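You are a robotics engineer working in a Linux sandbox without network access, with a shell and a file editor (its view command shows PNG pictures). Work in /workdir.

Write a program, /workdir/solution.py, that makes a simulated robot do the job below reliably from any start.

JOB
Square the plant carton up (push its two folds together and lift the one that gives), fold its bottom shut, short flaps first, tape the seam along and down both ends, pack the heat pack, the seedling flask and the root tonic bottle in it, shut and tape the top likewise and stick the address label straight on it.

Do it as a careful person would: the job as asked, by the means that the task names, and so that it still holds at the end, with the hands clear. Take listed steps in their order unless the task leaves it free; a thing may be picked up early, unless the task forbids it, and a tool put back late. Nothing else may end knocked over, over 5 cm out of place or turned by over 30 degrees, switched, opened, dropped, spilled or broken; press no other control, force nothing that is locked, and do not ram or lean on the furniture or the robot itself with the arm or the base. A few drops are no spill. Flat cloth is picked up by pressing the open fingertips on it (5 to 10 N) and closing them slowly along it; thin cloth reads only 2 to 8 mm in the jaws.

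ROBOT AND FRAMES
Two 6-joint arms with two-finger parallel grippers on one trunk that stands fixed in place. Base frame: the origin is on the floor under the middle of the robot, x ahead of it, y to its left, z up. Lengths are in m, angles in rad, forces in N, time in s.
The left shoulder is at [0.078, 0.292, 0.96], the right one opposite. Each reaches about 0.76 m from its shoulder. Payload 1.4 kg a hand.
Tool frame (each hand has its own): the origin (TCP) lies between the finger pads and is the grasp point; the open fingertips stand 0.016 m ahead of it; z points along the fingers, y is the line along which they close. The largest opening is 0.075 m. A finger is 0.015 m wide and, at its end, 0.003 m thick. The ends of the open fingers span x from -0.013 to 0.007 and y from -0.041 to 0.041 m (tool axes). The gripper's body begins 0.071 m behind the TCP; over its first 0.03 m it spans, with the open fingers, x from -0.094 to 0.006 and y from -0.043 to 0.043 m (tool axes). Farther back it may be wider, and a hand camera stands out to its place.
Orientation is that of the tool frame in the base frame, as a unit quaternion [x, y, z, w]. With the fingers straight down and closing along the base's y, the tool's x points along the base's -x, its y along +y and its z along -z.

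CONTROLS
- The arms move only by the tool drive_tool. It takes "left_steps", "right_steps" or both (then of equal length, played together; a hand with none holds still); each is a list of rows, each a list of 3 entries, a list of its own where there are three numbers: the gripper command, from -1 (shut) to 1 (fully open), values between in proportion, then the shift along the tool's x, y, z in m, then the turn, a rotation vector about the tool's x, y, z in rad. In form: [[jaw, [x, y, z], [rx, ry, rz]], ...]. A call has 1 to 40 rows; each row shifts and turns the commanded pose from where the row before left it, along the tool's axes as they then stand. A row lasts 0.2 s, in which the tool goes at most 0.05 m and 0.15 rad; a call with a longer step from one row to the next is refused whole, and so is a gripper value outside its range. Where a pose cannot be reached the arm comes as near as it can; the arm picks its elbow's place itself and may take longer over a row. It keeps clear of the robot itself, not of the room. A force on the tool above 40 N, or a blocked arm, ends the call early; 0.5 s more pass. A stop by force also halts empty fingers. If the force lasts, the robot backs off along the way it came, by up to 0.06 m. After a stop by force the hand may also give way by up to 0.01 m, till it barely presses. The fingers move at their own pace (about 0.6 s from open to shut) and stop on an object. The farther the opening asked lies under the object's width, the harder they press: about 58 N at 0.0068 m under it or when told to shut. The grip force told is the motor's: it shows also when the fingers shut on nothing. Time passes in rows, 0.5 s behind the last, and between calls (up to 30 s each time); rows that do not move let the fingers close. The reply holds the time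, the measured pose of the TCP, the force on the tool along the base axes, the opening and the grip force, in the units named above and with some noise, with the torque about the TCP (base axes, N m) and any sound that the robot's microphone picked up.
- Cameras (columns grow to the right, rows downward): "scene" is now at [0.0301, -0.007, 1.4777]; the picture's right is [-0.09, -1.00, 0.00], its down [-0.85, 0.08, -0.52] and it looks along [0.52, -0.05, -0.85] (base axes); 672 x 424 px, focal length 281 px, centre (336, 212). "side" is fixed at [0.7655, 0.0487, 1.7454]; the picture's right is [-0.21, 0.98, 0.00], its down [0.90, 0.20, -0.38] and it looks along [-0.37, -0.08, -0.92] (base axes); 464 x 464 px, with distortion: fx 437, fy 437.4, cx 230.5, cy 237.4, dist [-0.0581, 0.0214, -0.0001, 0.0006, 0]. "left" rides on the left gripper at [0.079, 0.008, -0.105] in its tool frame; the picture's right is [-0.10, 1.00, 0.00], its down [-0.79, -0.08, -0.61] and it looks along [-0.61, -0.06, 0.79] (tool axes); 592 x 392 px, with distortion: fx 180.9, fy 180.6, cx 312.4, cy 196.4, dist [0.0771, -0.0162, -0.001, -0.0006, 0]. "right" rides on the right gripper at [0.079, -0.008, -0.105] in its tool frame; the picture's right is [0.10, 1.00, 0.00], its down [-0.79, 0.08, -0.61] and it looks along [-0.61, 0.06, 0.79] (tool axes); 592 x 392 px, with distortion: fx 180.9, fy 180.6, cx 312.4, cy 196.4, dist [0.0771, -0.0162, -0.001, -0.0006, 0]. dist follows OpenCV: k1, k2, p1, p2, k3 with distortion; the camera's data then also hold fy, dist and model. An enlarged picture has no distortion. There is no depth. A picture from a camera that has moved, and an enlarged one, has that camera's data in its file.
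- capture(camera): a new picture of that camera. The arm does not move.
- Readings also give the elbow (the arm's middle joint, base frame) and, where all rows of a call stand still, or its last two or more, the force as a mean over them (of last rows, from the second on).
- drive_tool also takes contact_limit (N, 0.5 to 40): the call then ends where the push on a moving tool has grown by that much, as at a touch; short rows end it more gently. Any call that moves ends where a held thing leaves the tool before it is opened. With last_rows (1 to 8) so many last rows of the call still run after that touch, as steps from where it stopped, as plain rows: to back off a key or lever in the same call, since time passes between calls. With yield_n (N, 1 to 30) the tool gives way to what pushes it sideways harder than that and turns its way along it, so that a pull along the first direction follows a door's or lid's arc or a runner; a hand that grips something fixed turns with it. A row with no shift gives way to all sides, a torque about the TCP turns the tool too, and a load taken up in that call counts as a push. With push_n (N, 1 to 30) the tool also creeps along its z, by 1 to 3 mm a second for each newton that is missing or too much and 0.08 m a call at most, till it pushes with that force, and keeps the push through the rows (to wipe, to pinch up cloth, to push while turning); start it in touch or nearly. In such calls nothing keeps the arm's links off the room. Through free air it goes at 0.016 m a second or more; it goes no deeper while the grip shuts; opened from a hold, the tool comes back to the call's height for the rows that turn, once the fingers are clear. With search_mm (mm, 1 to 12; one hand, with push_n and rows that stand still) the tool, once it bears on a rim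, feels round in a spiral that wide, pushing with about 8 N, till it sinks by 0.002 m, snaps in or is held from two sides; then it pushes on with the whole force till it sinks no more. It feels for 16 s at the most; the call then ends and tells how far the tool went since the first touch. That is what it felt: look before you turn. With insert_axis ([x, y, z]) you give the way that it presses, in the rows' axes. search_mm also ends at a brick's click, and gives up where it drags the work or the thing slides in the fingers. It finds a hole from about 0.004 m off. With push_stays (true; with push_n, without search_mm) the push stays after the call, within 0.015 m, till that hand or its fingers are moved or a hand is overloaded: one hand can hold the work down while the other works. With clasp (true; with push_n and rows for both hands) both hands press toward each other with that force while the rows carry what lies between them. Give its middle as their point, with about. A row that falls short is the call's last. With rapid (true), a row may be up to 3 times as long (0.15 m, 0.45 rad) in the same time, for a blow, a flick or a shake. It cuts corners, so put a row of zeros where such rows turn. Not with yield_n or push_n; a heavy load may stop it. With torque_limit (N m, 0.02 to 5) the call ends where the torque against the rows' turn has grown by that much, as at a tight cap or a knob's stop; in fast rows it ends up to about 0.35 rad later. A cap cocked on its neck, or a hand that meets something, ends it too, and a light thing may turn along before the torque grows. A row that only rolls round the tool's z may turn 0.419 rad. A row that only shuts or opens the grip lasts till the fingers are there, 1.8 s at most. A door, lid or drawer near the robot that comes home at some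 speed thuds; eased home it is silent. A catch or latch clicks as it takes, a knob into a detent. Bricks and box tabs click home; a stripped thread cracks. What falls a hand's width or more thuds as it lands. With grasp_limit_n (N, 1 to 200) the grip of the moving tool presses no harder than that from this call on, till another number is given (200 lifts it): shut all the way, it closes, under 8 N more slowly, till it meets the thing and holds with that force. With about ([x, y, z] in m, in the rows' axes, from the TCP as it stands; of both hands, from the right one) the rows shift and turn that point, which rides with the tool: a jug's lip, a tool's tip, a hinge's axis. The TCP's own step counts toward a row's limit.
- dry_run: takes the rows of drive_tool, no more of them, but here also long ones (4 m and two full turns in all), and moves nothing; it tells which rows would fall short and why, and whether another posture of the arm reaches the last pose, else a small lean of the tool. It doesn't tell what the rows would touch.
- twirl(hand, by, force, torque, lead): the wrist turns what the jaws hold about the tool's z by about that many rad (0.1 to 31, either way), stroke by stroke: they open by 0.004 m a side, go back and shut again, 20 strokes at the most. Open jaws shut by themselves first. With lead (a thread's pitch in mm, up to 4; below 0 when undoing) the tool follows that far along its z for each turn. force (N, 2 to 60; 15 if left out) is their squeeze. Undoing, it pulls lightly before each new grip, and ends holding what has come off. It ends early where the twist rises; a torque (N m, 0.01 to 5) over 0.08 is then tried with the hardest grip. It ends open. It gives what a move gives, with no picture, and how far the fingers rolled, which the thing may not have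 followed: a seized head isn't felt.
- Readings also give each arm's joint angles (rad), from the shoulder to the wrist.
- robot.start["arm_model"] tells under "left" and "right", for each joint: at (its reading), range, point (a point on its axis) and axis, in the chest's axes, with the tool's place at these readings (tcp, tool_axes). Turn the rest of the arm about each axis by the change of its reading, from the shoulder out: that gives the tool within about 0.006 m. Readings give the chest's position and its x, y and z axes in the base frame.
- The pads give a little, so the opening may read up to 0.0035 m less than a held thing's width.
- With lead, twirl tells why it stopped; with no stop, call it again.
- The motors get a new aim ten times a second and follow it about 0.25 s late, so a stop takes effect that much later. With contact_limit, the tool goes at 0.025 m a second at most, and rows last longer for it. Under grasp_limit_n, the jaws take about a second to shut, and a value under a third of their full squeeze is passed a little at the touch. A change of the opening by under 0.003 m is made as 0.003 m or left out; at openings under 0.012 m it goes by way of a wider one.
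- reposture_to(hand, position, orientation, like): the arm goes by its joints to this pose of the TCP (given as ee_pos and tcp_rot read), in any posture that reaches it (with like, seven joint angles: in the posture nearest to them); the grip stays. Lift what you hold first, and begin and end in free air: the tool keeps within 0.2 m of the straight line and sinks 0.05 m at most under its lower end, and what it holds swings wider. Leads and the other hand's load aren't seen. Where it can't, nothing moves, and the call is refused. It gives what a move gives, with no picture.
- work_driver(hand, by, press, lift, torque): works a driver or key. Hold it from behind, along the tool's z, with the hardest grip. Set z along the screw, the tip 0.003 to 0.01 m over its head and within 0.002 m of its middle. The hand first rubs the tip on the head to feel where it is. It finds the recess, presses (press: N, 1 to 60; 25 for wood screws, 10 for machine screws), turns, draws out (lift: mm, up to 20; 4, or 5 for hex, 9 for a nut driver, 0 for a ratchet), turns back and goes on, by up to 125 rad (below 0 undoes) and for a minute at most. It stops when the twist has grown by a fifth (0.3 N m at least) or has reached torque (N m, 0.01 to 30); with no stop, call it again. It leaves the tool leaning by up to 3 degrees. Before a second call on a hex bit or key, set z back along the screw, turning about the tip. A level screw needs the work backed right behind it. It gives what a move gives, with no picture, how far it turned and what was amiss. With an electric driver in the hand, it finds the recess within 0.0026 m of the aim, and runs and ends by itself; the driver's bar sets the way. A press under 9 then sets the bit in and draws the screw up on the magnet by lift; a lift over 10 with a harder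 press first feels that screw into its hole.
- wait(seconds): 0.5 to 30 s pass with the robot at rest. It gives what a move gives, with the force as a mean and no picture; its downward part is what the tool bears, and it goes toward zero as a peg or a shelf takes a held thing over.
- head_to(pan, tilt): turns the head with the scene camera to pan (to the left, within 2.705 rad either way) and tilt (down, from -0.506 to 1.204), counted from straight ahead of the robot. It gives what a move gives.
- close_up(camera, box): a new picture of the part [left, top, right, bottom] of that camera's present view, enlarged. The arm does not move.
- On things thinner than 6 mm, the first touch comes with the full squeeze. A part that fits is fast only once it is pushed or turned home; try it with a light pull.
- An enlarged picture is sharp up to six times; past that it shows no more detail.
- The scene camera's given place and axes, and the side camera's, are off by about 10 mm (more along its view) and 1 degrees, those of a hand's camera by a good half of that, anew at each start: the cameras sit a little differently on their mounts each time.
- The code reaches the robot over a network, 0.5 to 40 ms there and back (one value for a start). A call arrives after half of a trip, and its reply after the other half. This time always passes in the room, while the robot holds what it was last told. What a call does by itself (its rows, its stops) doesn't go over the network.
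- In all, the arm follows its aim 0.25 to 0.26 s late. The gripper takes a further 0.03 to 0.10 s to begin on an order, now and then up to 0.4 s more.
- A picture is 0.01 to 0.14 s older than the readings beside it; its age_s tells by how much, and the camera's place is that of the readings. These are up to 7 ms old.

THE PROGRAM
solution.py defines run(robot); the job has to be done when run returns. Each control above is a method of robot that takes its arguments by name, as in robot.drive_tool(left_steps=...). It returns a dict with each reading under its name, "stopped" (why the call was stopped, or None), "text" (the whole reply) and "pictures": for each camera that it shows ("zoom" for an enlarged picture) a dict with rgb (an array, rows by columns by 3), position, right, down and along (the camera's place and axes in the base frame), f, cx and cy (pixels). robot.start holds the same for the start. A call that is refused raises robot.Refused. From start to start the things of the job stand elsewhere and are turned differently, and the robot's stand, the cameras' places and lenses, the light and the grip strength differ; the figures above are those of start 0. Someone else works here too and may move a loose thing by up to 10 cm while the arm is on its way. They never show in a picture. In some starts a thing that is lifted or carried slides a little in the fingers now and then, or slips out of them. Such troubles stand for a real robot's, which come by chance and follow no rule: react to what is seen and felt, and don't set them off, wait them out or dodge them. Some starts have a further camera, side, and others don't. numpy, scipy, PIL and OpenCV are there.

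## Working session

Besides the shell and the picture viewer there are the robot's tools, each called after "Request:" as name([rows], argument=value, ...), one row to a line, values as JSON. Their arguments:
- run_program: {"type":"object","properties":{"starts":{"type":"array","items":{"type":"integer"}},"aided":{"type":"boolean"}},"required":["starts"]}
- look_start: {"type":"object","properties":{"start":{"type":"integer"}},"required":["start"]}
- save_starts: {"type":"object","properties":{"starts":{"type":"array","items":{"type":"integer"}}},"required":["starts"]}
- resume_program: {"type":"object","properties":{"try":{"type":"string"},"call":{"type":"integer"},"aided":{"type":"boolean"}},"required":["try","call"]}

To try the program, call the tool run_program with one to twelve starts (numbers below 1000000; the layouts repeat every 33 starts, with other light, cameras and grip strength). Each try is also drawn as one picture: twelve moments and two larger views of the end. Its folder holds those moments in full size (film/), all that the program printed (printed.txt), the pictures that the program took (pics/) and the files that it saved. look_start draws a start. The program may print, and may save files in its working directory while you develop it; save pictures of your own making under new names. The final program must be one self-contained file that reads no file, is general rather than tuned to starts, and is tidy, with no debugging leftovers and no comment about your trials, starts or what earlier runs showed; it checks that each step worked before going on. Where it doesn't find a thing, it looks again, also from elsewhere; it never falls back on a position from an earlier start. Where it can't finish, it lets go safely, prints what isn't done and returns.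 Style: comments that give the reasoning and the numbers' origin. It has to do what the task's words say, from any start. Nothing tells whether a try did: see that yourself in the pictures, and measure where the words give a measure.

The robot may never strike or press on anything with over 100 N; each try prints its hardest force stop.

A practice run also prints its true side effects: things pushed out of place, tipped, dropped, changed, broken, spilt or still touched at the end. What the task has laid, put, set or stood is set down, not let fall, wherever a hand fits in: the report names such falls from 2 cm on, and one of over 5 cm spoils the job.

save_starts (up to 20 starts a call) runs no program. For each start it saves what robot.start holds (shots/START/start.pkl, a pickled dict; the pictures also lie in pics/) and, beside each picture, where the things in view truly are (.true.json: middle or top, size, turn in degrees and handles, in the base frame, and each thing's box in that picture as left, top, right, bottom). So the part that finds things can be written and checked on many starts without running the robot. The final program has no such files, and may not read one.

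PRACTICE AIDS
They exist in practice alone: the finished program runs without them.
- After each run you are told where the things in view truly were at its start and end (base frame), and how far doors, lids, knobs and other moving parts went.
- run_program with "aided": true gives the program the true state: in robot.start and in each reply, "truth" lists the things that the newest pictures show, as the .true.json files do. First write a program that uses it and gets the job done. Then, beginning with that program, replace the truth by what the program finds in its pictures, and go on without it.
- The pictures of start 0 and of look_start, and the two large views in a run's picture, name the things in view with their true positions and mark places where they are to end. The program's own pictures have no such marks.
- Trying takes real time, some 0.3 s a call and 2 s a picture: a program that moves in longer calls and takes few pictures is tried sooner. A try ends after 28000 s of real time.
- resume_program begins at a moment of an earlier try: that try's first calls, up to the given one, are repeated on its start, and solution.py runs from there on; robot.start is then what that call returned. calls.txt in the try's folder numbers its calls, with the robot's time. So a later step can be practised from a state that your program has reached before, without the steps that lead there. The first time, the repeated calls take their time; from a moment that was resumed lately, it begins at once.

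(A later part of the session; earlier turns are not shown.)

```bash
cd /workdir; cat src/a_kin.py src/b_rig.py
```

```text
import copy
import math
import numpy as np
import cv2
from scipy.optimize import least_squares
from scipy.spatial.transform import Rotation

# ------------------------------------------------------------------ geometry

UP = np.array([0.0, 0.0, 1.0])
EX = np.array([1.0, 0.0, 0.0])
EY = np.array([0.0, 1.0, 0.0])
rad = math.radians


def vec(*a):
    return np.array(a, float)


def unit(v):
    v = np.asarray(v, float)
    return v / np.linalg.norm(v)


def rot(axis, angle):
    return cv2.Rodrigues(unit(axis) * angle)[0]


def rotvec(R):
    return Rotation.from_matrix(R).as_rotvec()


def wrap(a):
    return (a + math.pi) % (2 * math.pi) - math.pi


def pose(p, R=np.eye(3)):
    T = np.eye(4)
    T[:3, :3] = R
    T[:3, 3] = p
    return T


def inv(T):
    return pose(-T[:3, :3].T @ T[:3, 3], T[:3, :3].T)


def apply(T, p):
    return np.asarray(p, float) @ T[:3, :3].T + T[:3, 3]


def shifted(T, d):
    return pose(T[:3, 3] + d, T[:3, :3])


def turned(T, point, axis, angle):
    """T turned about the line through point along axis."""
    R = rot(axis, angle)
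    return pose(point + R @ (T[:3, 3] - point), R @ T[:3, :3])


def frame(z, y):
    """Tool axes with the fingers along z, closing as nearly as may be along y."""
    z = unit(z)
    y = unit(y - z * np.dot(y, z))
    return np.column_stack([np.cross(y, z), y, z])


def blend(A, B, s):
    R = A[:3, :3] @ cv2.Rodrigues(rotvec(A[:3, :3].T @ B[:3, :3]) * s)[0]
    return pose(A[:3, 3] + s * (B[:3, 3] - A[:3, 3]), R)


def apart(A, B):
    """Distance and angle between two poses."""
    return (np.linalg.norm(A[:3, 3] - B[:3, 3]), np.linalg.norm(rotvec(A[:3, :3].T @ B[:3, :3])))


# ---------------------------------------------------------------- kinematics
# Link lengths and joint ranges are those of robot.start["arm_model"], turned to the zero posture.
# Joints are kept here in one sense for both arms: yaw (to the left), shoulder, elbow, wrist pitch,
# wrist yaw and roll.

SIDE = {"left": 1.0, "right": -1.0}
BASE_X, BASE_Y, SHOULDER_R, SHOULDER_Z = 0.06, 0.30, 0.02, 0.96
UPPER, FORE, FORE_BEND = 0.264, math.hypot(0.245, 0.06), math.atan2(0.06, 0.245)
WRIST, HAND_Z, HAND_X = 0.074, 0.1663, 0.044
Q_LOW = vec(-2.58, -1.536, 0.035, -1.536, -1.536, -2.059)
Q_HIGH = vec(2.58, 2.059, 3.054, 1.536, 1.536, 2.059)
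TOOL_AT_ZERO = np.array([[0, 0, 1], [0, 1, 0], [-1, 0, 0]], float)


def joints_of(hand, reading):
    s, r = SIDE[hand], reading
    return vec(-s * r[0], r[1], r[3], r[4], s * (r[5] - math.pi / 2), -s * r[6])


def reading_of(hand, q):
    s = SIDE[hand]
    return [float(v) for v in (-s * q[0], q[1], 0.0, q[2], q[3], s * q[4] + math.pi / 2, -s * q[5])]


def chain(hand, q):
    """Tool pose, and a point and an axis of each joint."""
    R1 = rot(UP, q[0])
    side = R1[:, 1]
    base = vec(BASE_X, SIDE[hand] * BASE_Y, SHOULDER_Z)
    shoulder = base + SHOULDER_R * R1[:, 0]
    elbow = shoulder + UPPER * (R1 @ vec(math.sin(q[1]), 0, math.cos(q[1])))
    a = q[1] + q[2] - FORE_BEND
    pitch_joint = elbow + FORE * (R1 @ vec(math.sin(a), 0, math.cos(a)))
    R4 = R1 @ rot(EY, q[1] + q[2] + q[3] - math.pi / 2)
    wrist = pitch_joint + WRIST * R4[:, 0]
    R6 = R4 @ rot(UP, q[4]) @ rot(EX, q[5]) @ TOOL_AT_ZERO
    T = pose(wrist + HAND_Z * R6[:, 2] + HAND_X * R6[:, 0], R6)
    return (T, np.array([base, shoulder, elbow, pitch_joint, wrist, wrist]),
            np.array([UP, side, side, side, R4[:, 2], R6[:, 2]]))


def fk(hand, q):
    return chain(hand, q)[0]


def ik(hand, T, offset=0.0):
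    """Joints for a tool pose (elbow up), and by how many rad they keep off their ends (< 0: out of reach)."""
    w = T[:3, 3] - HAND_Z * T[:3, 2] - HAND_X * T[:3, 0] - (BASE_X, SIDE[hand] * BASE_Y, SHOULDER_Z)
    yaw = math.atan2(w[1], w[0])
    c, s = math.cos(yaw), math.sin(yaw)
    M = np.array([[c, s, 0], [-s, c, 0], [0, 0, 1]]) @ T[:3, :3] @ TOOL_AT_ZERO.T
    pitch = math.atan2(-M[2, 0], M[0, 0])
    r = math.hypot(w[0], w[1]) - SHOULDER_R - WRIST * math.cos(pitch)
    z = w[2] + WRIST * math.sin(pitch)
    d = math.hypot(r, z)
    bend = math.acos(min(1.0, max(-1.0, (d * d - UPPER ** 2 - FORE ** 2) / (2 * UPPER * FORE))))
    q2 = math.atan2(r, z) - math.atan2(FORE * math.sin(bend), UPPER + FORE * math.cos(bend))
    q3 = bend + FORE_BEND
    q = vec(yaw, q2, q3, wrap(pitch - q2 - q3 + math.pi / 2), math.asin(min(1.0, max(-1.0, M[1, 0]))),
            math.atan2(-M[1, 2], M[1, 1]))
    margin = min((q - offset - Q_LOW).min(), (Q_HIGH - q + offset).min())
    # A stretched elbow is stiff to steer, so the last centimetres of reach count as a joint's end too.
    return q, min(margin, (UPPER + FORE - 0.004 - d) * 10)


# ------------------------------------------------------------------- motion

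HANDS = ("left", "right")
OPEN, SHUT = 1.0, -1.0
MAX_OPENING = 0.075
TIP = 0.016                                 # the fingertips' place along the tool's z
STIFFNESS = vec(80, 80, 80, 12, 12, 12)     # N m per rad: each joint's torque over its lag, from the readings
LAG = vec(0.004, 0.011, 0.009, 0.010, 0.010, 0.008)     # rad by which friction holds each joint back


class Failed(Exception):
    """A step did not work and cannot be put right."""


def jaw_for(width):
    return float(np.clip(2 * width / MAX_OPENING - 1, -1, 1))


def line(A, B, step=0.03, turn=0.12):
    """Poses from A (left out) to B, no more than step (m) and turn (rad) apart."""
    d, a = apart(A, B)
    n = max(1, math.ceil(max(d / step, a / turn) - 1e-6))
    return [blend(A, B, (i + 1) / n) for i in range(n)]


def through(A, ways, step=0.03, turn=0.12):
    out = []
    for B in ways:
        out += line(A, B, step, turn)
        A = B
    return out


class Arm:
    """One arm, steered by true tool poses in the base frame.

    The motors' readings differ from true poses by the joints' zero offsets and a shift of the whole arm.
    The joints are soft springs with friction, so the command is the aim plus what each joint will lag by:
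    its friction, the load's weight and the push that is wanted.
    """

    def __init__(self, rig, hand):
        self.rig, self.hand = rig, hand
        self.offset, self.shift = np.zeros(6), np.zeros(3)
        self.jaw = jaw_for(self.opening())
        self.weight, self.weight_at = 0.0, np.zeros(3)
        self.push_at = vec(0, 0, TIP)       # where in the tool frame a push acts
        self.restart()

    def restart(self):
        """Take the arm to be told just where it is, as at the start and after a stop."""
        self.told, self.aim = self.motor_pose(), self.read()
        self.lead, self.trim = np.zeros(6), np.zeros(6)
        self.push = np.zeros(3)

    def motor_pose(self):
        reply = self.rig.reply
        return pose(reply[self.hand + "_ee_pos"], Rotation.from_quat(reply[self.hand + "_tcp_rot"]).as_matrix())

    def joints(self):
        return ik(self.hand, self.motor_pose())[0]

    def tool_at(self, q):
        return shifted(fk(self.hand, q + self.offset), self.shift)

    def read(self):
        return self.tool_at(self.joints())

    def solve(self, T):
        """The motors' angles for a true pose, and their margin to the joints' ends."""
        q, margin = ik(self.hand, shifted(T, -self.shift), self.offset)
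        return q - self.offset, margin

    def margin(self, T):
        return self.solve(T)[1]

    def set_offset(self, offset, shift):
        q = self.solve(self.aim)[0]
        self.offset, self.shift = offset, shift
        self.aim = self.tool_at(q)

    def opening(self):
        return self.rig.reply[self.hand + "_opening"]

    def force(self):
        return np.array(self.rig.reply[self.hand + "_contact_force"])

    def command(self, T, push):
        """Take T as the next aim; returns the motor pose to ask for."""
        q = self.solve(T)[0]
        change = q - self.solve(self.aim)[0]
        self.aim = T
        self.lead = np.clip(self.lead + 10 * change, -LAG, LAG)
        self.trim = self.trim * math.exp(-np.linalg.norm(change) / 0.5)     # a trim holds near its posture only
        tool, points, axes = chain(self.hand, q + self.offset)
        moment = (np.cross(apply(tool, self.push_at) - points, push)
                  + np.cross(apply(tool, self.weight_at) - points, self.weight * UP))
        q = q + self.lead + self.trim + np.sum(axes * moment, 1) / STIFFNESS
        return fk(self.hand, np.clip(q, Q_LOW + 0.005, Q_HIGH - 0.005))

    def move(self, *ways, step=0.03, turn=0.12, push=None, **options):
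        """Along straight lines; the push (N, base axes) changes evenly to the one given, or to none."""
        return self.rig.play({self: through(self.aim, ways, step, turn)}, {self: push}, **options)

    def move_by(self, d, **options):
        return self.move(shifted(self.aim, d), **options)

    def arc(self, T, start=None):
        """The path to T that is straight in the joints; unlike a straight line it never leaves their range."""
        a, b = self.solve(self.aim if start is None else start)[0], self.solve(T)[0]
        fine = [self.tool_at(a + (b - a) * s) for s in np.linspace(0, 1, 21)]
        worst = np.max([apart(A, B) for A, B in zip(fine, fine[1:])], axis=0)
        n = max(1, math.ceil(20 * max(worst[0] / 0.035, worst[1] / 0.11)))
        return [self.tool_at(a + (b - a) * (i + 1) / n) for i in range(n)]

    def swing(self, T):
        return self.rig.play({self: self.arc(T)})

    def grip(self, jaw, force=None):
        self.jaw = jaw
        options = {} if force is None else {"grasp_limit_n": force}
        self.rig.play({self: [self.aim]}, {self: self.push}, **options)
        return self.opening()

    def settle(self, tolerance=0.001, tries=4):
        """In free air: trim each joint until the tool reads its aim."""
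        for _ in range(tries):
            d, a = apart(self.read(), self.aim)
            if d < tolerance and a < 12 * tolerance:
                break
            error = self.solve(self.aim)[0] - self.joints()
            off = np.abs(error) > tolerance * vec(1, 1, 1, 2, 2, 5)
            self.lead = np.where(off, 0.8 * LAG * np.sign(error), self.lead)
            self.trim = np.clip(self.trim + np.where(off, error, 0) * 0.9, -0.1, 0.1)
            self.rig.play({self: [self.aim]}, {self: self.push})


class Rig:
    """The robot with its two arms and its last readings."""

    def __init__(self, robot):
        self.robot = robot
        self.reply = robot.start
        self.left, self.right = self.arms = [Arm(self, hand) for hand in HANDS]

    def arm(self, hand):
        return self.left if hand == "left" else self.right

    def call(self, name, **args):
        reply = getattr(self.robot, name)(**args)
        if "left_ee_pos" in reply:
            self.reply = reply
        return reply

    def play(self, paths, pushes=None, **options):
        """Run each arm's poses, one a row, side by side. Returns why it stopped early, or None.

        drive_tool's rows count from the commanded pose, which the robot does not tell, so it is tracked here.
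        """
        n, commands = max(len(p) for p in paths.values()), {}
        for arm, path in paths.items():
            push = (pushes or {}).get(arm)
            push = np.zeros(3) if push is None else np.asarray(push, float)
            pushed = push if push.ndim == 2 else np.linspace(arm.push, push, n + 1)[1:]
            commands[arm] = [arm.told] + [arm.command(path[min(i, len(path) - 1)], pushed[i]) for i in range(n)]
            arm.push = pushed[-1]
        rows = {arm: [] for arm in paths}
        for i in range(n):
            parts = max(len(line(c[i], c[i + 1], 0.048, 0.145)) for c in commands.values())
            for arm, c in commands.items():
                D = [inv(blend(c[i], c[i + 1], k / parts)) @ blend(c[i], c[i + 1], (k + 1) / parts) for k in range(parts)]
                rows[arm] += [[arm.jaw, d[:3, 3].tolist(), rotvec(d[:3, :3]).tolist()] for d in D]
                arm.told = c[i + 1]
        for first in range(0, len(rows[arm]), 40):
            reply = self.call("drive_tool", **{a.hand + "_steps": r[first:first + 40] for a, r in rows.items()}, **options)
            why = reply["stopped"] or ("out of reach" if "out of reach" in reply["text"] else None)
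            if why:
                for arm in paths:
                    arm.restart()
                return why
        return None

    def move_both(self, left, right, step=0.03, turn=0.12, pushes=(None, None), **options):
        goals = dict(zip(self.arms, (left, right)))
        n = max(len(line(arm.aim, T, step, turn)) for arm, T in goals.items())
        return self.play({arm: [blend(arm.aim, T, (i + 1) / n) for i in range(n)] for arm, T in goals.items()},
                         dict(zip(self.arms, pushes)), **options)

    def picture(self, camera, box=None):
        if box is None:
            return self.call("capture", camera=camera)["pictures"][camera]
        return self.call("close_up", camera=camera, box=[int(round(v)) for v in box])["pictures"]["zoom"]
```

```bash
cd /workdir; cat src/c_see.py src/d_room.py
```

```text
# ------------------------------------------------------------------- cameras

TABLE = 0.74            # height of the work top in the base frame


class View:
    """A picture with its camera: T holds the picture's right, down and along as columns."""

    def __init__(self, picture, T=None):
        self.rgb = picture["rgb"]
        if T is None:
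            u, _, vt = np.linalg.svd(np.column_stack([picture["right"], picture["down"], picture["along"]]))
            T = pose(picture["position"], u @ vt)
        self.T = T
        self.f = vec(picture["f"], picture.get("fy", picture["f"]))
        self.c = vec(picture["cx"], picture["cy"]) - 0.5
        self.dist = np.array(picture["dist"], float) if picture.get("dist") is not None else None
        self.size = vec(self.rgb.shape[1], self.rgb.shape[0])

    def project(self, points, T=None):
        p = apply(inv(self.T if T is None else T), points)
        n = p[..., :2] / np.maximum(p[..., 2:], 1e-3)
        if self.dist is not None:
            k1, k2, p1, p2, _ = self.dist
            x, y = n[..., 0], n[..., 1]
            r2 = np.minimum(x * x + y * y, 4.0)
            k = 1 + k1 * r2 + k2 * r2 * r2
            n = np.stack([x * k + 2 * p1 * x * y + p2 * (r2 + 2 * x * x),
                          y * k + p1 * (r2 + 2 * y * y) + 2 * p2 * x * y], -1)
        return n * self.f + self.c

    def rays(self, pixels):
        n = (np.asarray(pixels, float) - self.c) / self.f
        if self.dist is not None:
            n = cv2.undistortPoints(n.reshape(-1, 1, 2), np.eye(3), self.dist).reshape(n.shape)
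        return np.concatenate([n, np.ones_like(n[..., :1])], -1) @ self.T[:3, :3].T

    def on_plane(self, pixels, z):
        d = self.rays(pixels)
        return self.T[:3, 3] + d * ((z - self.T[2, 3]) / d[..., 2:])

    def sample(self, image, points):
        """The image (this view's size) looked up at a grid of points in the base frame."""
        uv = self.project(points).astype(np.float32)
        return cv2.remap(image, uv[..., 0], uv[..., 1], cv2.INTER_LINEAR)

    def box_round(self, points, margin=0.1):
        uv = self.project(points)
        low, high = uv.min(0), uv.max(0)
        pad = margin * (high - low).max()
        return [*np.maximum(low - pad, 0), *np.minimum(high + pad, self.size)]


def blur(image, sigma):
    return cv2.GaussianBlur(image, (0, 0), sigma)


def hsv_of(rgb):
    """Hue (degrees), saturation and value (0 to 1) once the grey of the work top is made neutral."""
    f = blur(rgb.astype(np.float32), 0.8) / 255
    top, low = f.max(2), f.min(2)
    grey = f[(top - low < 0.25 * top) & (top > 0.3) & (top < 0.9)]
    if len(grey) > 500:
        tint = np.median(grey, 0)
        f = f * (tint.mean() / tint).astype(np.float32)
    return cv2.split(cv2.cvtColor(f, cv2.COLOR_RGB2HSV))


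def warmth(rgb):
    """Red less blue: high on lit card, low on the work top, the print, shadows and the robot."""
    f = rgb.astype(np.float32)
    return f[..., 0] - f[..., 2]


def along_edges(edges, spacing=0.008):
    """Sample points, tangents and inward directions of edges given as (from, to, inward)."""
    points, tangents, inward = [], [], []
    for a, b, inside in edges:
        a, b = np.asarray(a, float), np.asarray(b, float)
        n = max(2, int(np.linalg.norm(b - a) / spacing))
        points += [a + (b - a) * (i + 0.5) / n for i in range(n)]
        tangents += [unit(b - a)] * n
        inward += [np.asarray(inside, float)] * n
    return np.array(points), np.array(tangents), np.array(inward)


def find_edges(view, image, points, tangents, inward, reach, least, usable=None):
    """For each model point, the nearest strong step of the image across its edge, rising inward.

    Returns which points found one, where (pixels), and the edge's normal in the picture.
    """
    uv = view.project(points)
    t = view.project(points + 1e-3 * tangents) - uv
    t /= np.maximum(np.linalg.norm(t, axis=1, keepdims=True), 1e-9)
    normal = np.column_stack([-t[:, 1], t[:, 0]])
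    normal *= np.where(np.sum((view.project(points + 1e-3 * inward) - uv) * normal, 1) < 0, -1, 1)[:, None]
    s = np.arange(-reach - 1.5, reach + 1.51, 0.5)
    grid = (uv[:, None] + s[None, :, None] * normal[:, None]).astype(np.float32)
    profile = sum(cv2.remap(image, *np.moveaxis(grid + k * t[:, None].astype(np.float32), 2, 0), cv2.INTER_LINEAR)
                  for k in (-1, 0, 1)) / 3
    rise = profile[:, 4:] - profile[:, :-4]
    s = s[2:-2]
    best = np.argmax((rise * (1 - 0.5 * (s / (reach + 0.5)) ** 2))[:, 1:-1], 1) + 1
    rows = np.arange(len(uv))
    a, b, c = rise[rows, best - 1], rise[rows, best], rise[rows, best + 1]
    peak = s[best] + 0.25 * np.clip((a - c) / np.minimum(a - 2 * b + c, -1e-6), -1, 1)
    found = uv + peak[:, None] * normal
    ok = (b > least) & np.all((grid[:, [0, -1]] > 1) & (grid[:, [0, -1]] < view.size - 2), (1, 2))
    if usable is not None:
        ok &= cv2.remap(usable, *np.moveaxis(grid, 2, 0), cv2.INTER_NEAREST).min(1) > 0
    return ok, found, normal


def robust_fit(residual, x, sigma, rounds=3, scale=0.7):
    """Gauss-Newton on residual(x) in pixels with Cauchy weights; sigma is each unknown's spread about 0."""
    x, sigma = np.array(x, float), np.asarray(sigma, float)
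    for _ in range(rounds):
        r = residual(x)
        J = np.column_stack([(residual(x + e) - r) / 1e-5 for e in np.eye(len(x)) * 1e-5])
        for _ in range(4):
            w = 1 / (1 + (r / scale) ** 2) / scale ** 2
            step = -np.linalg.solve(J.T @ (J * w[:, None]) + np.diag(sigma ** -2), J.T @ (w * r) + x / sigma ** 2)
            x, r = x + step, r + J @ step
    return x


def nudged(T, x):
    """T shifted by x[:3] and turned by x[3:6] in its own axes."""
    return T @ pose(x[:3], cv2.Rodrigues(np.array(x[3:6], float))[0])


def flat_pose(x, y, yaw, z=TABLE):
    return pose((x, y, z), rot(UP, yaw))


# ---------------------------------------------------------- the flat carton
# Measured on the carton: inside 0.22 x 0.15, walls 0.111 high, flaps 0.075, board 0.0035 thick.
# Flat, its frame has x toward the top flaps (the printed arrow), y to the left and z = 0 on the work top.

LENGTH, WIDTH, HEIGHT, FLAP, BOARD = 0.22, 0.15, 0.111, 0.0755, 0.0035
FLAT_HALF = ((HEIGHT + 2 * FLAP) / 2, (LENGTH + WIDTH) / 2)
FLAT_TOP = 0.0125


def flat_edges():
    """Edges of the upper layer and of the printed arrow, with the side on which the lit card lies."""
    z, h = FLAT_TOP, FLAT_HALF[0]
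    edges = []
    for s in (1, -1):
        edges += [((s * h, -0.180, z), (s * h, 0.030, z), -s * EX),
                  ((s * 0.060, -0.182, z), (s * 0.128, -0.182, z), EY),
                  ((s * 0.060, 0.032, z), (s * 0.126, 0.032, z), -EY),
                  ((s * 0.060, 0.039, z - 0.0005), (s * 0.124, 0.039, z - 0.0005), EY),
                  ((s * 0.060, 0.182, 0.0075), (s * 0.124, 0.182, 0.0075), -EY),
                  ((-0.029, s * 0.0056, z), (0.003, s * 0.0056, z), s * EY),
                  ((0.0065, s * 0.0164, z), (0.032, s * 0.001, z), s * EY)]
    edges += [((-0.05, -0.185, z), (0.05, -0.185, z), EY)]
    return along_edges(edges, 0.006)


def card_mask(view):
    h, s, v = hsv_of(view.rgb)
    return ((h > 18) & (h < 42) & (s > 0.30) & (s < 0.72) & (v > 0.22)).astype(np.float32)


def plan_grid(x0, x1, y0, y1, z, cell):
    xs, ys = np.arange(x0, x1, cell), np.arange(y0, y1, cell)
    return np.stack(np.broadcast_arrays(xs[:, None], ys[None, :], z), -1)


def find_rectangle(mask, grid, half, yaws, rim):
    """Where in a plan view a rectangle is fullest and the rim round it emptiest: (x, y, turn), fill less rim."""
    cell = grid[1, 0, 0] - grid[0, 0, 0]
    k = np.arange(-math.ceil((math.hypot(*half) + rim) / cell), math.ceil((math.hypot(*half) + rim) / cell) + 1) * cell
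    best = (None, -1.0)
    for yaw in yaws:
        c, s = math.cos(yaw), math.sin(yaw)
        out = np.maximum(np.abs(c * k[:, None] + s * k) - half[0], np.abs(c * k - s * k[:, None]) - half[1])
        inside = np.clip(0.5 - out / cell, 0, 1)
        ring = np.clip(0.5 - (out - rim) / cell, 0, 1) - inside
        score = cv2.filter2D(mask, -1, inside / inside.sum() - ring / ring.sum(), borderType=cv2.BORDER_CONSTANT)
        row, col = np.unravel_index(np.argmax(score), score.shape)
        if score[row, col] > best[1]:
            best = (vec(*grid[row, col, :2], yaw), score[row, col])
    return best


def find_flat(view):
    """The card-coloured patch of the flat carton's size, or None."""
    grid = plan_grid(0.15, 0.80, -0.45, 0.50, TABLE + FLAT_TOP, 0.003)
    place, score = find_rectangle(view.sample(card_mask(view), grid), grid, FLAT_HALF, np.radians(np.arange(-60, 61, 2)),
                                  0.03)
    return place if score > 0.7 else None


def fit_flat(view, guess):
    """x, y and turn of the flat carton from its edges."""
    points, tangents, inward = flat_edges()
    image, x = blur(warmth(view.rgb), 0.8), np.zeros(3)
    for reach in (14, 7, 3):
        C = flat_pose(*(guess + x))
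        ok, found, normal = find_edges(view, image, apply(C, points), tangents @ C[:3, :3].T, inward @ C[:3, :3].T,
                                       reach, 8)
        x = robust_fit(lambda x: np.sum((view.project(apply(flat_pose(*(guess + x)), points)) - found) * normal, 1)[ok],
                       x, (0.05, 0.05, 0.3), scale=reach / 4)
    return guess + x


# ----------------------------------------------------------------- clearance
# The gripper's outline was measured in enlarged pictures. Each finger is a wedge, straight along the
# tool's +x side, where the camera stands out on its stalk.

FINGER = ((0.016, -0.003, 0.008, 0.003), (0.005, -0.014, 0.009, 0.004), (-0.006, -0.025, 0.010, 0.006),
          (-0.023, -0.043, 0.010, 0.015), (-0.040, -0.062, 0.010, 0.025), (-0.052, -0.090, 0.010, 0.028),
          (-0.066, -0.090, 0.010, 0.030))  # z, from x, to x, thickness


def hand_balls(opening):
    """Balls (x, y, z, radius) in the tool frame that stand for the gripper."""
    balls = [(x, s * (opening / 2 + y), z, 0.0) for z, x0, x1, thick in FINGER for s in (-1, 1) for y in (0, thick)
             for x in np.linspace(x0, x1, 2 + int((x1 - x0) / 0.03))]
    balls += [(x, y, -0.077, 0.010) for x in (-0.085, -0.057, -0.028, 0.0) for y in (-0.035, -0.012, 0.012, 0.035)]
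    balls += [(-0.044, 0, z, 0.031) for z in (-0.10, -0.125)] + [(-0.08, 0, -0.098, 0.014)]
    balls += [(x, 0, -0.122, 0.008) for x in (-0.005, 0.012, 0.029, 0.046, 0.063)] + [(0.087, 0, -0.117, 0.021)]
    return np.array(balls)


def arm_balls(hand, q):
    """Balls that stand for the wrist's motors and the two links."""
    _, (_, shoulder, elbow, pitch, wrist, _), axes = chain(hand, q)
    balls = [(*wrist, 0.042), (*pitch, 0.045)] + [(*(wrist + 0.04 * axes[4]), 0.04)]
    balls += [(*(pitch + (elbow - pitch) * s), 0.045) for s in np.arange(1, 6) / 5]
    return np.array(balls + [(*(elbow + (shoulder - elbow) * s), 0.05) for s in (0.25, 0.5, 0.75)])


def placed_balls(T, balls):
    return np.column_stack([apply(T, balls[:, :3]), balls[:, 3]])


def body_balls(hand, T, opening):
    return np.vstack([placed_balls(T, hand_balls(opening)), arm_balls(hand, ik(hand, T)[0])])


def balls_gap(a, b):
    return (np.linalg.norm(a[:, None, :3] - b[:, :3], axis=2) - a[:, 3:] - b[:, 3]).min()


class Thing:
    """A box, or an upright cylinder, about the pose T."""

    def __init__(self, T, half, is_round=False):
        self.T, self.half, self.is_round = T, np.asarray(half, float), is_round

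    def gap(self, balls):
        p = np.abs((balls[:, :3] - self.T[:3, 3]) @ self.T[:3, :3])
        if self.is_round:
            p = np.column_stack([np.hypot(p[:, 0], p[:, 1]) - self.half[0], p[:, 2] - self.half[2]])
        else:
            p = p - self.half
        return (np.linalg.norm(np.maximum(p, 0), axis=1) + np.minimum(p.max(1), 0) - balls[:, 3]).min()


# The robot's own platform, head pole and arm columns, fitted to what dry_run refuses.
OWN_BODY = [Thing(pose((0.0, 0.0, 0.75)), (0.16, 0.48, 0.10)), Thing(pose((0.0, 0.0, 1.1)), (0.045, 0.045, 0.5), True)]
OWN_COLUMNS = [Thing(pose((BASE_X, s * BASE_Y, 0.9)), (0.045, 0.045, 0.13), True) for s in (1, -1)]


def own_gap(balls):
    return min(clearance(balls, OWN_BODY), clearance(balls[:-4], OWN_COLUMNS))      # the last balls are the upper arm


def clearance(balls, things):
    return min((t.gap(balls) for t in things), default=1.0)


def tip_pose(point, R, at=(0.002, 0.0, TIP)):
    """The tool pose with axes R whose point at (the shut fingertips, unless given) lies at point."""
    return pose(point - R @ np.asarray(at, float), R)
```

```bash
cd /workdir; cat src/e_cal.py src/f_carton.py src/g_job.py
```

```text
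# --------------------------------------------------------------- calibration
# The hands truly lie some degrees from where the motors read them, and the cameras sit askew on their
# mounts. The flat carton is a large target of known size, so a few looks at it from each hand give every
# joint's zero offset, the cameras' mounts and the carton's place, all in one frame.

PARK = {h: fk(h, vec(SIDE[h] * 0.9, 0.1, 1.6, 1.2, 0, 0)) for h in HANDS}      # high and out at the sides
HAND_CAMERA = vec(0.079, 0.0, -0.105)


class Eyes:
    """Pictures with their cameras' corrected places."""

    def __init__(self, rig):
        self.rig = rig
        self.fix = {"scene": np.eye(4)}     # scene: a correction in the base frame, as the head keeps still
        self.wide = {}                      # each camera's last whole view, without its picture's pixels
        self.mount = {}                     # hand: the true camera pose in the true tool frame

    def placed(self, camera, picture):
        view = View(picture)
        if camera == "scene":
            view.T = self.fix["scene"] @ view.T
        else:
            told = inv(self.rig.arm(camera).motor_pose()) @ view.T
            view.T = self.rig.arm(camera).read() @ self.fix.get(camera, np.eye(4)) @ told
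        return view

    def look(self, camera="scene"):
        picture = self.rig.picture(camera)
        self.wide[camera] = View(picture)
        if camera != "scene":
            self.mount[camera] = inv(self.rig.arm(camera).motor_pose()) @ self.wide[camera].T
        return self.placed(camera, picture)

    def lens(self, camera):
        """The camera's whole view as it now stands, to aim with; it holds no new picture."""
        view = copy.copy(self.wide[camera])
        if camera == "scene":
            view.T = self.fix["scene"] @ view.T
        else:
            view.T = self.rig.arm(camera).read() @ self.fix.get(camera, np.eye(4)) @ self.mount[camera]
        return view

    def close(self, points, camera="scene", margin=0.1):
        """An enlarged picture of these points, or None if they are out of view."""
        box = self.lens(camera).box_round(points, margin)
        if min(box[2] - box[0], box[3] - box[1]) < 12:
            return None
        return self.placed(camera, self.rig.picture(camera, box))


def corners(C, half, z0=0.0, z1=None):
    return apply(C, [(a * half[0], b * half[1], z) for a in (-1, 1) for b in (-1, 1)
                     for z in ([z0] if z1 is None else [z0, z1])])


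def calibration_poses(hand, C, count):
    """Hand poses that look at the carton from well above the things, as unlike in their joints as may be."""
    rng, poses = np.random.default_rng(0), []
    for _ in range(20000):
        camera = C[:3, 3] + rng.uniform((-0.25, -0.25, 0.24), (0.05, 0.25, 0.40))
        sight = C[:3, 3] + rng.normal(0, 0.03, 3) * (1, 1, 0) - camera
        R = frame(sight, rot(UP, rng.uniform(-2, 2)) @ EY) @ rot(EY, rng.uniform(0.1, 0.3))
        T = pose(camera - R @ HAND_CAMERA, R)
        q, margin = ik(hand, T)
        if margin > 0.12 and T[2, 3] > 0.90 and T[0, 3] > 0.25 and SIDE[hand] * T[1, 3] > -0.15 and q[2] < 2.4:
            poses.append((T, q))
            if len(poses) == 200:
                break
    chosen = [poses[0]]
    while len(chosen) < count:
        chosen.append(max(poses, key=lambda a: min(np.linalg.norm((a[1] - b[1]) * (2, 1.5, 1.5, 1, 1.5, 0.6))
                                                   for b in chosen)))
    return [T for T, _ in sorted(chosen, key=lambda a: a[1][5])]


def not_fingers(view):
    dark = cv2.morphologyEx((view.rgb.max(2) < 0.45 * np.percentile(view.rgb.max(2), 70)).astype(np.uint8),
                            cv2.MORPH_OPEN, np.ones((7, 7)))
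    return 1 - cv2.dilate(dark, np.ones((9, 9)))


def sight_flat(view, C):
    """Turn the camera until the carton's patch, then its edges, fit. Returns the edge points found."""
    grid = plan_grid(-0.17, 0.17, -0.22, 0.22, 0.01, 0.012).reshape(-1, 3)
    inside = np.where(np.all(np.abs(grid[:, :2]) < FLAT_HALF, 1), 1.0, -1.0)
    grid, free, T0 = apply(C, grid), not_fingers(view), view.T
    patch = blur((2 * card_mask(view) - 1) * free, 2)

    def score(x):
        uv = view.project(grid, nudged(T0, x)).astype(np.float32)
        return cv2.remap(patch, uv[None, :, 0], uv[None, :, 1], cv2.INTER_LINEAR)[0] @ inside

    x = np.zeros(6)
    for step in (0.04, 0.02, 0.01, 0.005):
        for _ in range(8):
            x = max([x] + [x + s * step * e for e in np.diag((0, 0, 0.2, 1, 1, 1))[2:] for s in (-1, 1)], key=score)
    points, tangents, inward = flat_edges()
    P, image = apply(C, points), blur(warmth(view.rgb), 0.6)
    for reach in (8, 5, 3, 2):
        view.T = nudged(T0, x)
        ok, found, normal = find_edges(view, image, P, tangents @ C[:3, :3].T, inward @ C[:3, :3].T, reach, 6, free)
        x = robust_fit(lambda x: np.sum((view.project(P, nudged(T0, x)) - found) * normal, 1)[ok],
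                       x, [0.03] * 3 + [0.1] * 3, scale=reach / 6)
    return points[ok], found[ok], normal[ok]


def solve_offsets(sightings, guess, x):
    """x: the carton's place (3), then for each hand its joint offsets (6), camera mount error (6) and shift (3)."""
    def residuals(x):
        C, out = flat_pose(*(guess + x[:3])), []
        for hand, q, mount, view, points, found, normal in sightings:
            own = x[3:18] if hand == "left" else x[18:]
            T = nudged(shifted(fk(hand, q + own[:6]), own[12:]) @ mount, own[6:12])
            out.append(np.sum((view.project(apply(C, points), T) - found) * normal, 1))
        return out

    # Spreads as the robot's description gives them; a picture's points err together, hence the factor 1/5.
    sigma = np.r_[0.012, 0.012, 0.012, ([0.012] * 3 + [0.04] * 3 + [0.005] * 3 + [0.008] * 3 + [0.01] * 3) * 2] / 5
    for scale in (8, 3, 1, 0.6):
        x = robust_fit(lambda x: np.concatenate(residuals(x)), x, sigma * scale / 0.6, 2, scale)
    return x, [np.median(np.abs(r)) for r in residuals(x)]


def see_flat(eyes):
    guess = find_flat(eyes.look())
    if guess is None:
        return None, None
    view = eyes.close(corners(flat_pose(*guess), FLAT_HALF), margin=0.06)
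    return fit_flat(view, guess), view


def calibrate(rig, eyes):
    """Returns whether the offsets could be found."""
    guess, scene = see_flat(eyes)
    if guess is None:
        return False
    sightings, x = [], np.zeros(33)
    for hand in HANDS:
        for T in calibration_poses(hand, flat_pose(*guess), 9):
            rig.arm(hand).swing(T)
            view = eyes.look(hand)
            seen = sight_flat(view, flat_pose(*guess))
            if len(seen[0]) > 50:
                sightings.append((hand, rig.arm(hand).joints(), eyes.mount[hand], view, *seen))
        rig.arm(hand).swing(PARK[hand])
    after, _ = see_flat(eyes)
    if after is None or np.abs(after - guess).max() > 0.003 or not sightings:
        return False                        # the carton was moved meanwhile
    x, errors = solve_offsets(sightings, guess, x)
    sightings = [s for s, e in zip(sightings, errors) if e < 1.5]
    if min(sum(s[0] == h for s in sightings) for h in HANDS) < 6:
        return False
    x, errors = solve_offsets(sightings, guess, x)
    note("calibration", np.round(errors, 1))
    for hand, own in zip(HANDS, (x[3:18], x[18:])):
        rig.arm(hand).set_offset(own[:6], own[12:])
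        eyes.fix[hand] = nudged(eyes.mount[hand], own[6:12]) @ inv(eyes.mount[hand])

    # The scene camera: the edges it saw of the carton must fall where the hands found them.
    points, tangents, inward = flat_edges()
    seen, C, T0 = flat_pose(*guess), flat_pose(*(guess + x[:3])), scene.T
    ok, found, normal = find_edges(scene, blur(warmth(scene.rgb), 0.8), apply(seen, points),
                                   tangents @ seen[:3, :3].T, inward @ seen[:3, :3].T, 5, 8)
    y = np.zeros(6)
    for scale in (20, 5, 1):
        y = robust_fit(lambda y: np.sum((scene.project(apply(C, points), nudged(T0, y)) - found) * normal, 1)[ok],
                       y, vec(0.006, 0.006, 0.01, 0.012, 0.012, 0.012) * scale / 4, 2, scale)
    note("scene", y, guess + x[:3])
    eyes.fix["scene"] = nudged(T0, y) @ inv(T0) @ eyes.fix["scene"]
    return True



# ---------------------------------------------------------------- the carton

END, SIDE_WALL, RIM = LENGTH / 2 + BOARD, WIDTH / 2 + BOARD, HEIGHT / 2 + BOARD / 2     # outer half sizes when shut
TOP, BOTTOM = 1, -1
FRONT, RIGHT, BACK, LEFT = range(4)
LYING = np.column_stack([EY, UP, EX])       # the carton's axes as it lies at first, its bottom toward the robot


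class Carton:
    """Four walls hinged into a loop, with a flap at each end of each.

    T is its middle: x along the long walls, y from the front wall to the back wall, z toward the top flaps.
    angle is 0 when flat and a right angle when square; flaps[end] holds how far each flap is folded in.
    """

    def __init__(self, R, xy, angle=math.pi / 2, flaps=None):
        self.angle = angle
        self.flaps = {TOP: np.zeros(4), BOTTOM: np.zeros(4)} if flaps is None else {e: f.copy() for e, f in flaps.items()}
        self.T = pose((*xy[:2], 0.0), R)
        self.T[2, 3] = TABLE - self.plates()[..., 2].min()

    def hinges(self):
        """The four creases between the walls, from the left fold round by the front wall."""
        rise = WIDTH / 2 * vec(-math.cos(self.angle), math.sin(self.angle), 0)
        return np.array([s * LENGTH / 2 * EX + r * rise for s, r in ((1, -1), (-1, -1), (-1, 1), (1, 1))])

    def plates(self):
        """The eight corners of each wall and flap."""
        hinges, out = self.hinges(), []
        for i in range(4):
            a, b = hinges[i], hinges[(i + 1) % 4]
            along = unit(b - a)
            normal = vec(-along[1], along[0], 0)
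            short = BOARD * (i % 2)                     # the short flaps hinge one board lower, and are longer
            ends = np.array([a, b]) + BOARD / 2 * normal
            out.append((ends, -(HEIGHT / 2 - short) * UP, (HEIGHT - 2 * short) * UP, normal))
            for end in (TOP, BOTTOM):
                c, s = math.cos(self.flaps[end][i]), math.sin(self.flaps[end][i])
                out.append((ends + 0.003 * np.array([along, -along]), end * (HEIGHT / 2 - short) * UP,
                            (FLAP + short) * (end * c * UP - s * normal), c * normal + end * s * UP))
        ends, start, reach, normal = (np.array(a) for a in zip(*out))
        corner = (ends[:, :, None, None] + start[:, None, None, None] + vec(0, 1)[:, None, None] * reach[:, None, None, None]
                  + vec(-1, 1)[:, None] * BOARD / 2 * normal[:, None, None, None])
        return apply(self.T, corner.reshape(12, 8, 3))

    def changed(self, shift=(0, 0), turn=0.0, angle=0.0):
        return Carton(rot(UP, turn) @ self.T[:3, :3], self.T[:2, 3] + shift, self.angle + angle, self.flaps)

    def hull(self):
        p = apply(inv(self.T), self.plates().reshape(-1, 3))
        return Thing(self.T @ pose((p.max(0) + p.min(0)) / 2), (p.max(0) - p.min(0)) / 2)

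    def as_flat(self):
        """While it lies on its front wall: the frame that it would have if it fell flat."""
        R = self.T[:3, :3] @ LYING.T
        p = apply(self.T, self.hinges()[0]) - FLAT_HALF[1] * R[:, 1]
        return pose((*p[:2], TABLE), R)


def lying(C, angle):
    """The carton opened by angle from its flat place C."""
    return Carton(C[:3, :3] @ LYING, apply(C, (0, WIDTH / 2 * (1 - math.cos(angle)), 0)), angle)


def card_evidence(view, hidden):
    """1 where the picture shows card, lit or shaded, -1 where not, and 0 behind the balls that may hide it."""
    h, s, v = hsv_of(view.rgb)
    card = np.clip((s - 0.33) / 0.1, -1, 1)
    card = np.minimum(card, np.clip((16 - np.abs(h - 31)) / 4, -1, 1))
    card = np.minimum(card, np.clip((v - 0.05) / 0.03, -1, 1))
    card[(s > 0.76) & (v > 0.4)] = -1       # the heat pack's orange
    return blanked(card, view, hidden)


def blanked(image, view, balls):
    depth = apply(inv(view.T), balls[:, :3])[:, 2]
    for uv, d, r in zip(view.project(balls[:, :3]), depth, balls[:, 3]):
        if d > 0.02 and np.abs(uv).max() < 5000:
            cv2.circle(image, (int(uv[0]), int(uv[1])), int(view.f[0] * (r + 0.018) / d), 0, -1)
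    return image


def outline(view, plates, shrink=1):
    mask = np.zeros((int(view.size[1]) // shrink, int(view.size[0]) // shrink), np.uint8)
    for uv in view.project(plates):
        points = np.round(((uv + 0.5) / shrink - 0.5) * 16).astype(np.int32)
        cv2.fillConvexPoly(mask, cv2.convexHull(points), 1, cv2.LINE_8, 4)
    return mask


def climb(score, x, steps, rounds):
    """Pattern search: try each step both ways, then halve the steps."""
    x, steps = np.array(x, float), np.array(steps, float)
    best = score(x)
    for _ in range(rounds):
        for _ in range(12):
            before = best
            for step in steps:
                for sign in (1, -1):
                    value = score(x + sign * step)
                    if value > best:
                        x, best = x + sign * step, value
                        break
            if best == before:
                break
        steps = steps / 2
    return x, best


def fit_carton(view, hidden, guess, shear=False, far=False):
    """The carton whose outline covers most card, and the share of that outline that shows card."""
    evidence = card_evidence(view, hidden)

    def made(x):
        return guess.changed(x[:2], x[2], x[3])

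    def scorer(shrink):
        small = cv2.resize(evidence, None, fx=1 / shrink, fy=1 / shrink, interpolation=cv2.INTER_AREA)
        return lambda x: float(small[:int(view.size[1]) // shrink, :int(view.size[0]) // shrink]
                               [outline(view, made(x).plates(), shrink) > 0].sum())

    along = guess.T[:2, 0]
    steps = [(0.01, 0, 0, 0), (0, 0.01, 0, 0), (0, 0, 0.08, 0)]
    if shear:       # either long wall may be the one that is best seen
        steps += [(0, 0, 0, 0.1), (*(0.0075 * along), 0, 0.1), (*(-0.0075 * along), 0, 0.1)]
    starts = [np.zeros(4)]
    if far:
        starts += [vec(a, b, 0, 0) for a in (-0.07, 0, 0.07) for b in (-0.07, 0, 0.07) if a or b]
    coarse = scorer(1 if far else 2)
    x = max((climb(coarse, x, steps, 2) for x in starts), key=lambda r: r[1])[0]
    carton = made(climb(scorer(1), x, np.array(steps) / 4, 3)[0])
    seen = evidence[(outline(view, carton.plates()) > 0) & (evidence != 0)]
    return carton, (np.mean(seen > 0) if len(seen) > 300 else 0.0)


# ---------------------------------------------------------- moving about safely

class Room:
    """What stands where, and ways for the arms that keep off it."""

    def __init__(self, rig):
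        self.rig = rig
        self.things = {}
        self.held = {hand: np.zeros((0, 4)) for hand in HANDS}      # balls in the tool frame for what a hand carries

    def other(self, arm):
        return self.rig.right if arm is self.rig.left else self.rig.left

    def balls(self, arm, T=None, opening=None):
        T = arm.aim if T is None else T
        opening = max(arm.opening(), (arm.jaw + 1) / 2 * MAX_OPENING) if opening is None else opening
        return np.vstack([placed_balls(T, self.held[arm.hand]), body_balls(arm.hand, T, opening)])

    def hiding(self):
        return np.vstack([self.balls(arm, arm.read()) for arm in self.rig.arms])

    def gap(self, arm, T, skip=(), opening=None, beside=None):
        """The least room round the arm at T (m). A joint near its end and the robot's own body count too."""
        balls = self.balls(arm, T, opening)
        gaps = [arm.margin(T) / 8, own_gap(balls) - 0.015,
                clearance(balls, [t for name, t in self.things.items() if name not in skip])]
        if "table" not in skip:
            gaps.append((balls[:, 2] - balls[:, 3]).min() - TABLE)
        if "arm" not in skip:
            gaps.append(balls_gap(balls, self.balls(self.other(arm)) if beside is None else beside) - 0.01)
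        return min(gaps)

    def least_gap(self, arm, poses, skip=(), opening=None, beside=None, enough=-1.0):
        least = 1.0
        for T in poses:
            least = min(least, self.gap(arm, T, skip, opening, beside))
            if least < enough:
                break
        return least

    def travel(self, arm, T, skip=()):
        """Swing to T, by way of higher poses if the direct way comes too near anything."""
        start, beside, rng = arm.aim, self.balls(self.other(arm)), np.random.default_rng(0)
        need = min(0.03, self.gap(arm, start, skip), self.gap(arm, T, skip)) - 0.004
        lifts = [vec(*d) for d in ((0, 0, 0.06), (0, 0, 0.12), (-0.04, 0, 0.2))]
        routes = [[]] + [[shifted(P, d)] for d in lifts for P in (T, start)]
        routes += [[shifted(start, a), shifted(T, b)] for a in lifts for b in lifts]
        routes += [[shifted(start, d), PARK[arm.hand], shifted(T, d)] for d in lifts]
        a, b = arm.solve(start)[0], arm.solve(T)[0]
        routes += [[arm.tool_at(q + rng.normal(0, 0.35, 6) - vec(0, 0.2, 0, 0, 0, 0)) for q in ends]
                   for ends in [[(a + b) / 2]] * 40 + [[a, b]] * 80]
        best = (-1.0, None)
        for ways in routes:
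            if all(arm.margin(P) > 0.05 for P in ways):
                path = sum((arm.arc(B, A) for A, B in zip([start] + ways, ways + [T])), [])
                best = max(best, (self.least_gap(arm, path, skip, None, beside, best[0]), path), key=lambda r: r[0])
                if best[0] >= need:
                    break
        if best[0] < min(need, 0.008):
            raise Failed("the %s arm finds no free way" % arm.hand)
        why = self.rig.play({arm: best[1]})
        if why:
            raise Failed("the %s arm was stopped on its way: %s" % (arm.hand, why))

    def park(self, *arms):
        for arm in arms or self.rig.arms:
            if apart(arm.aim, PARK[arm.hand])[0] > 0.02:
                self.travel(arm, PARK[arm.hand])
```

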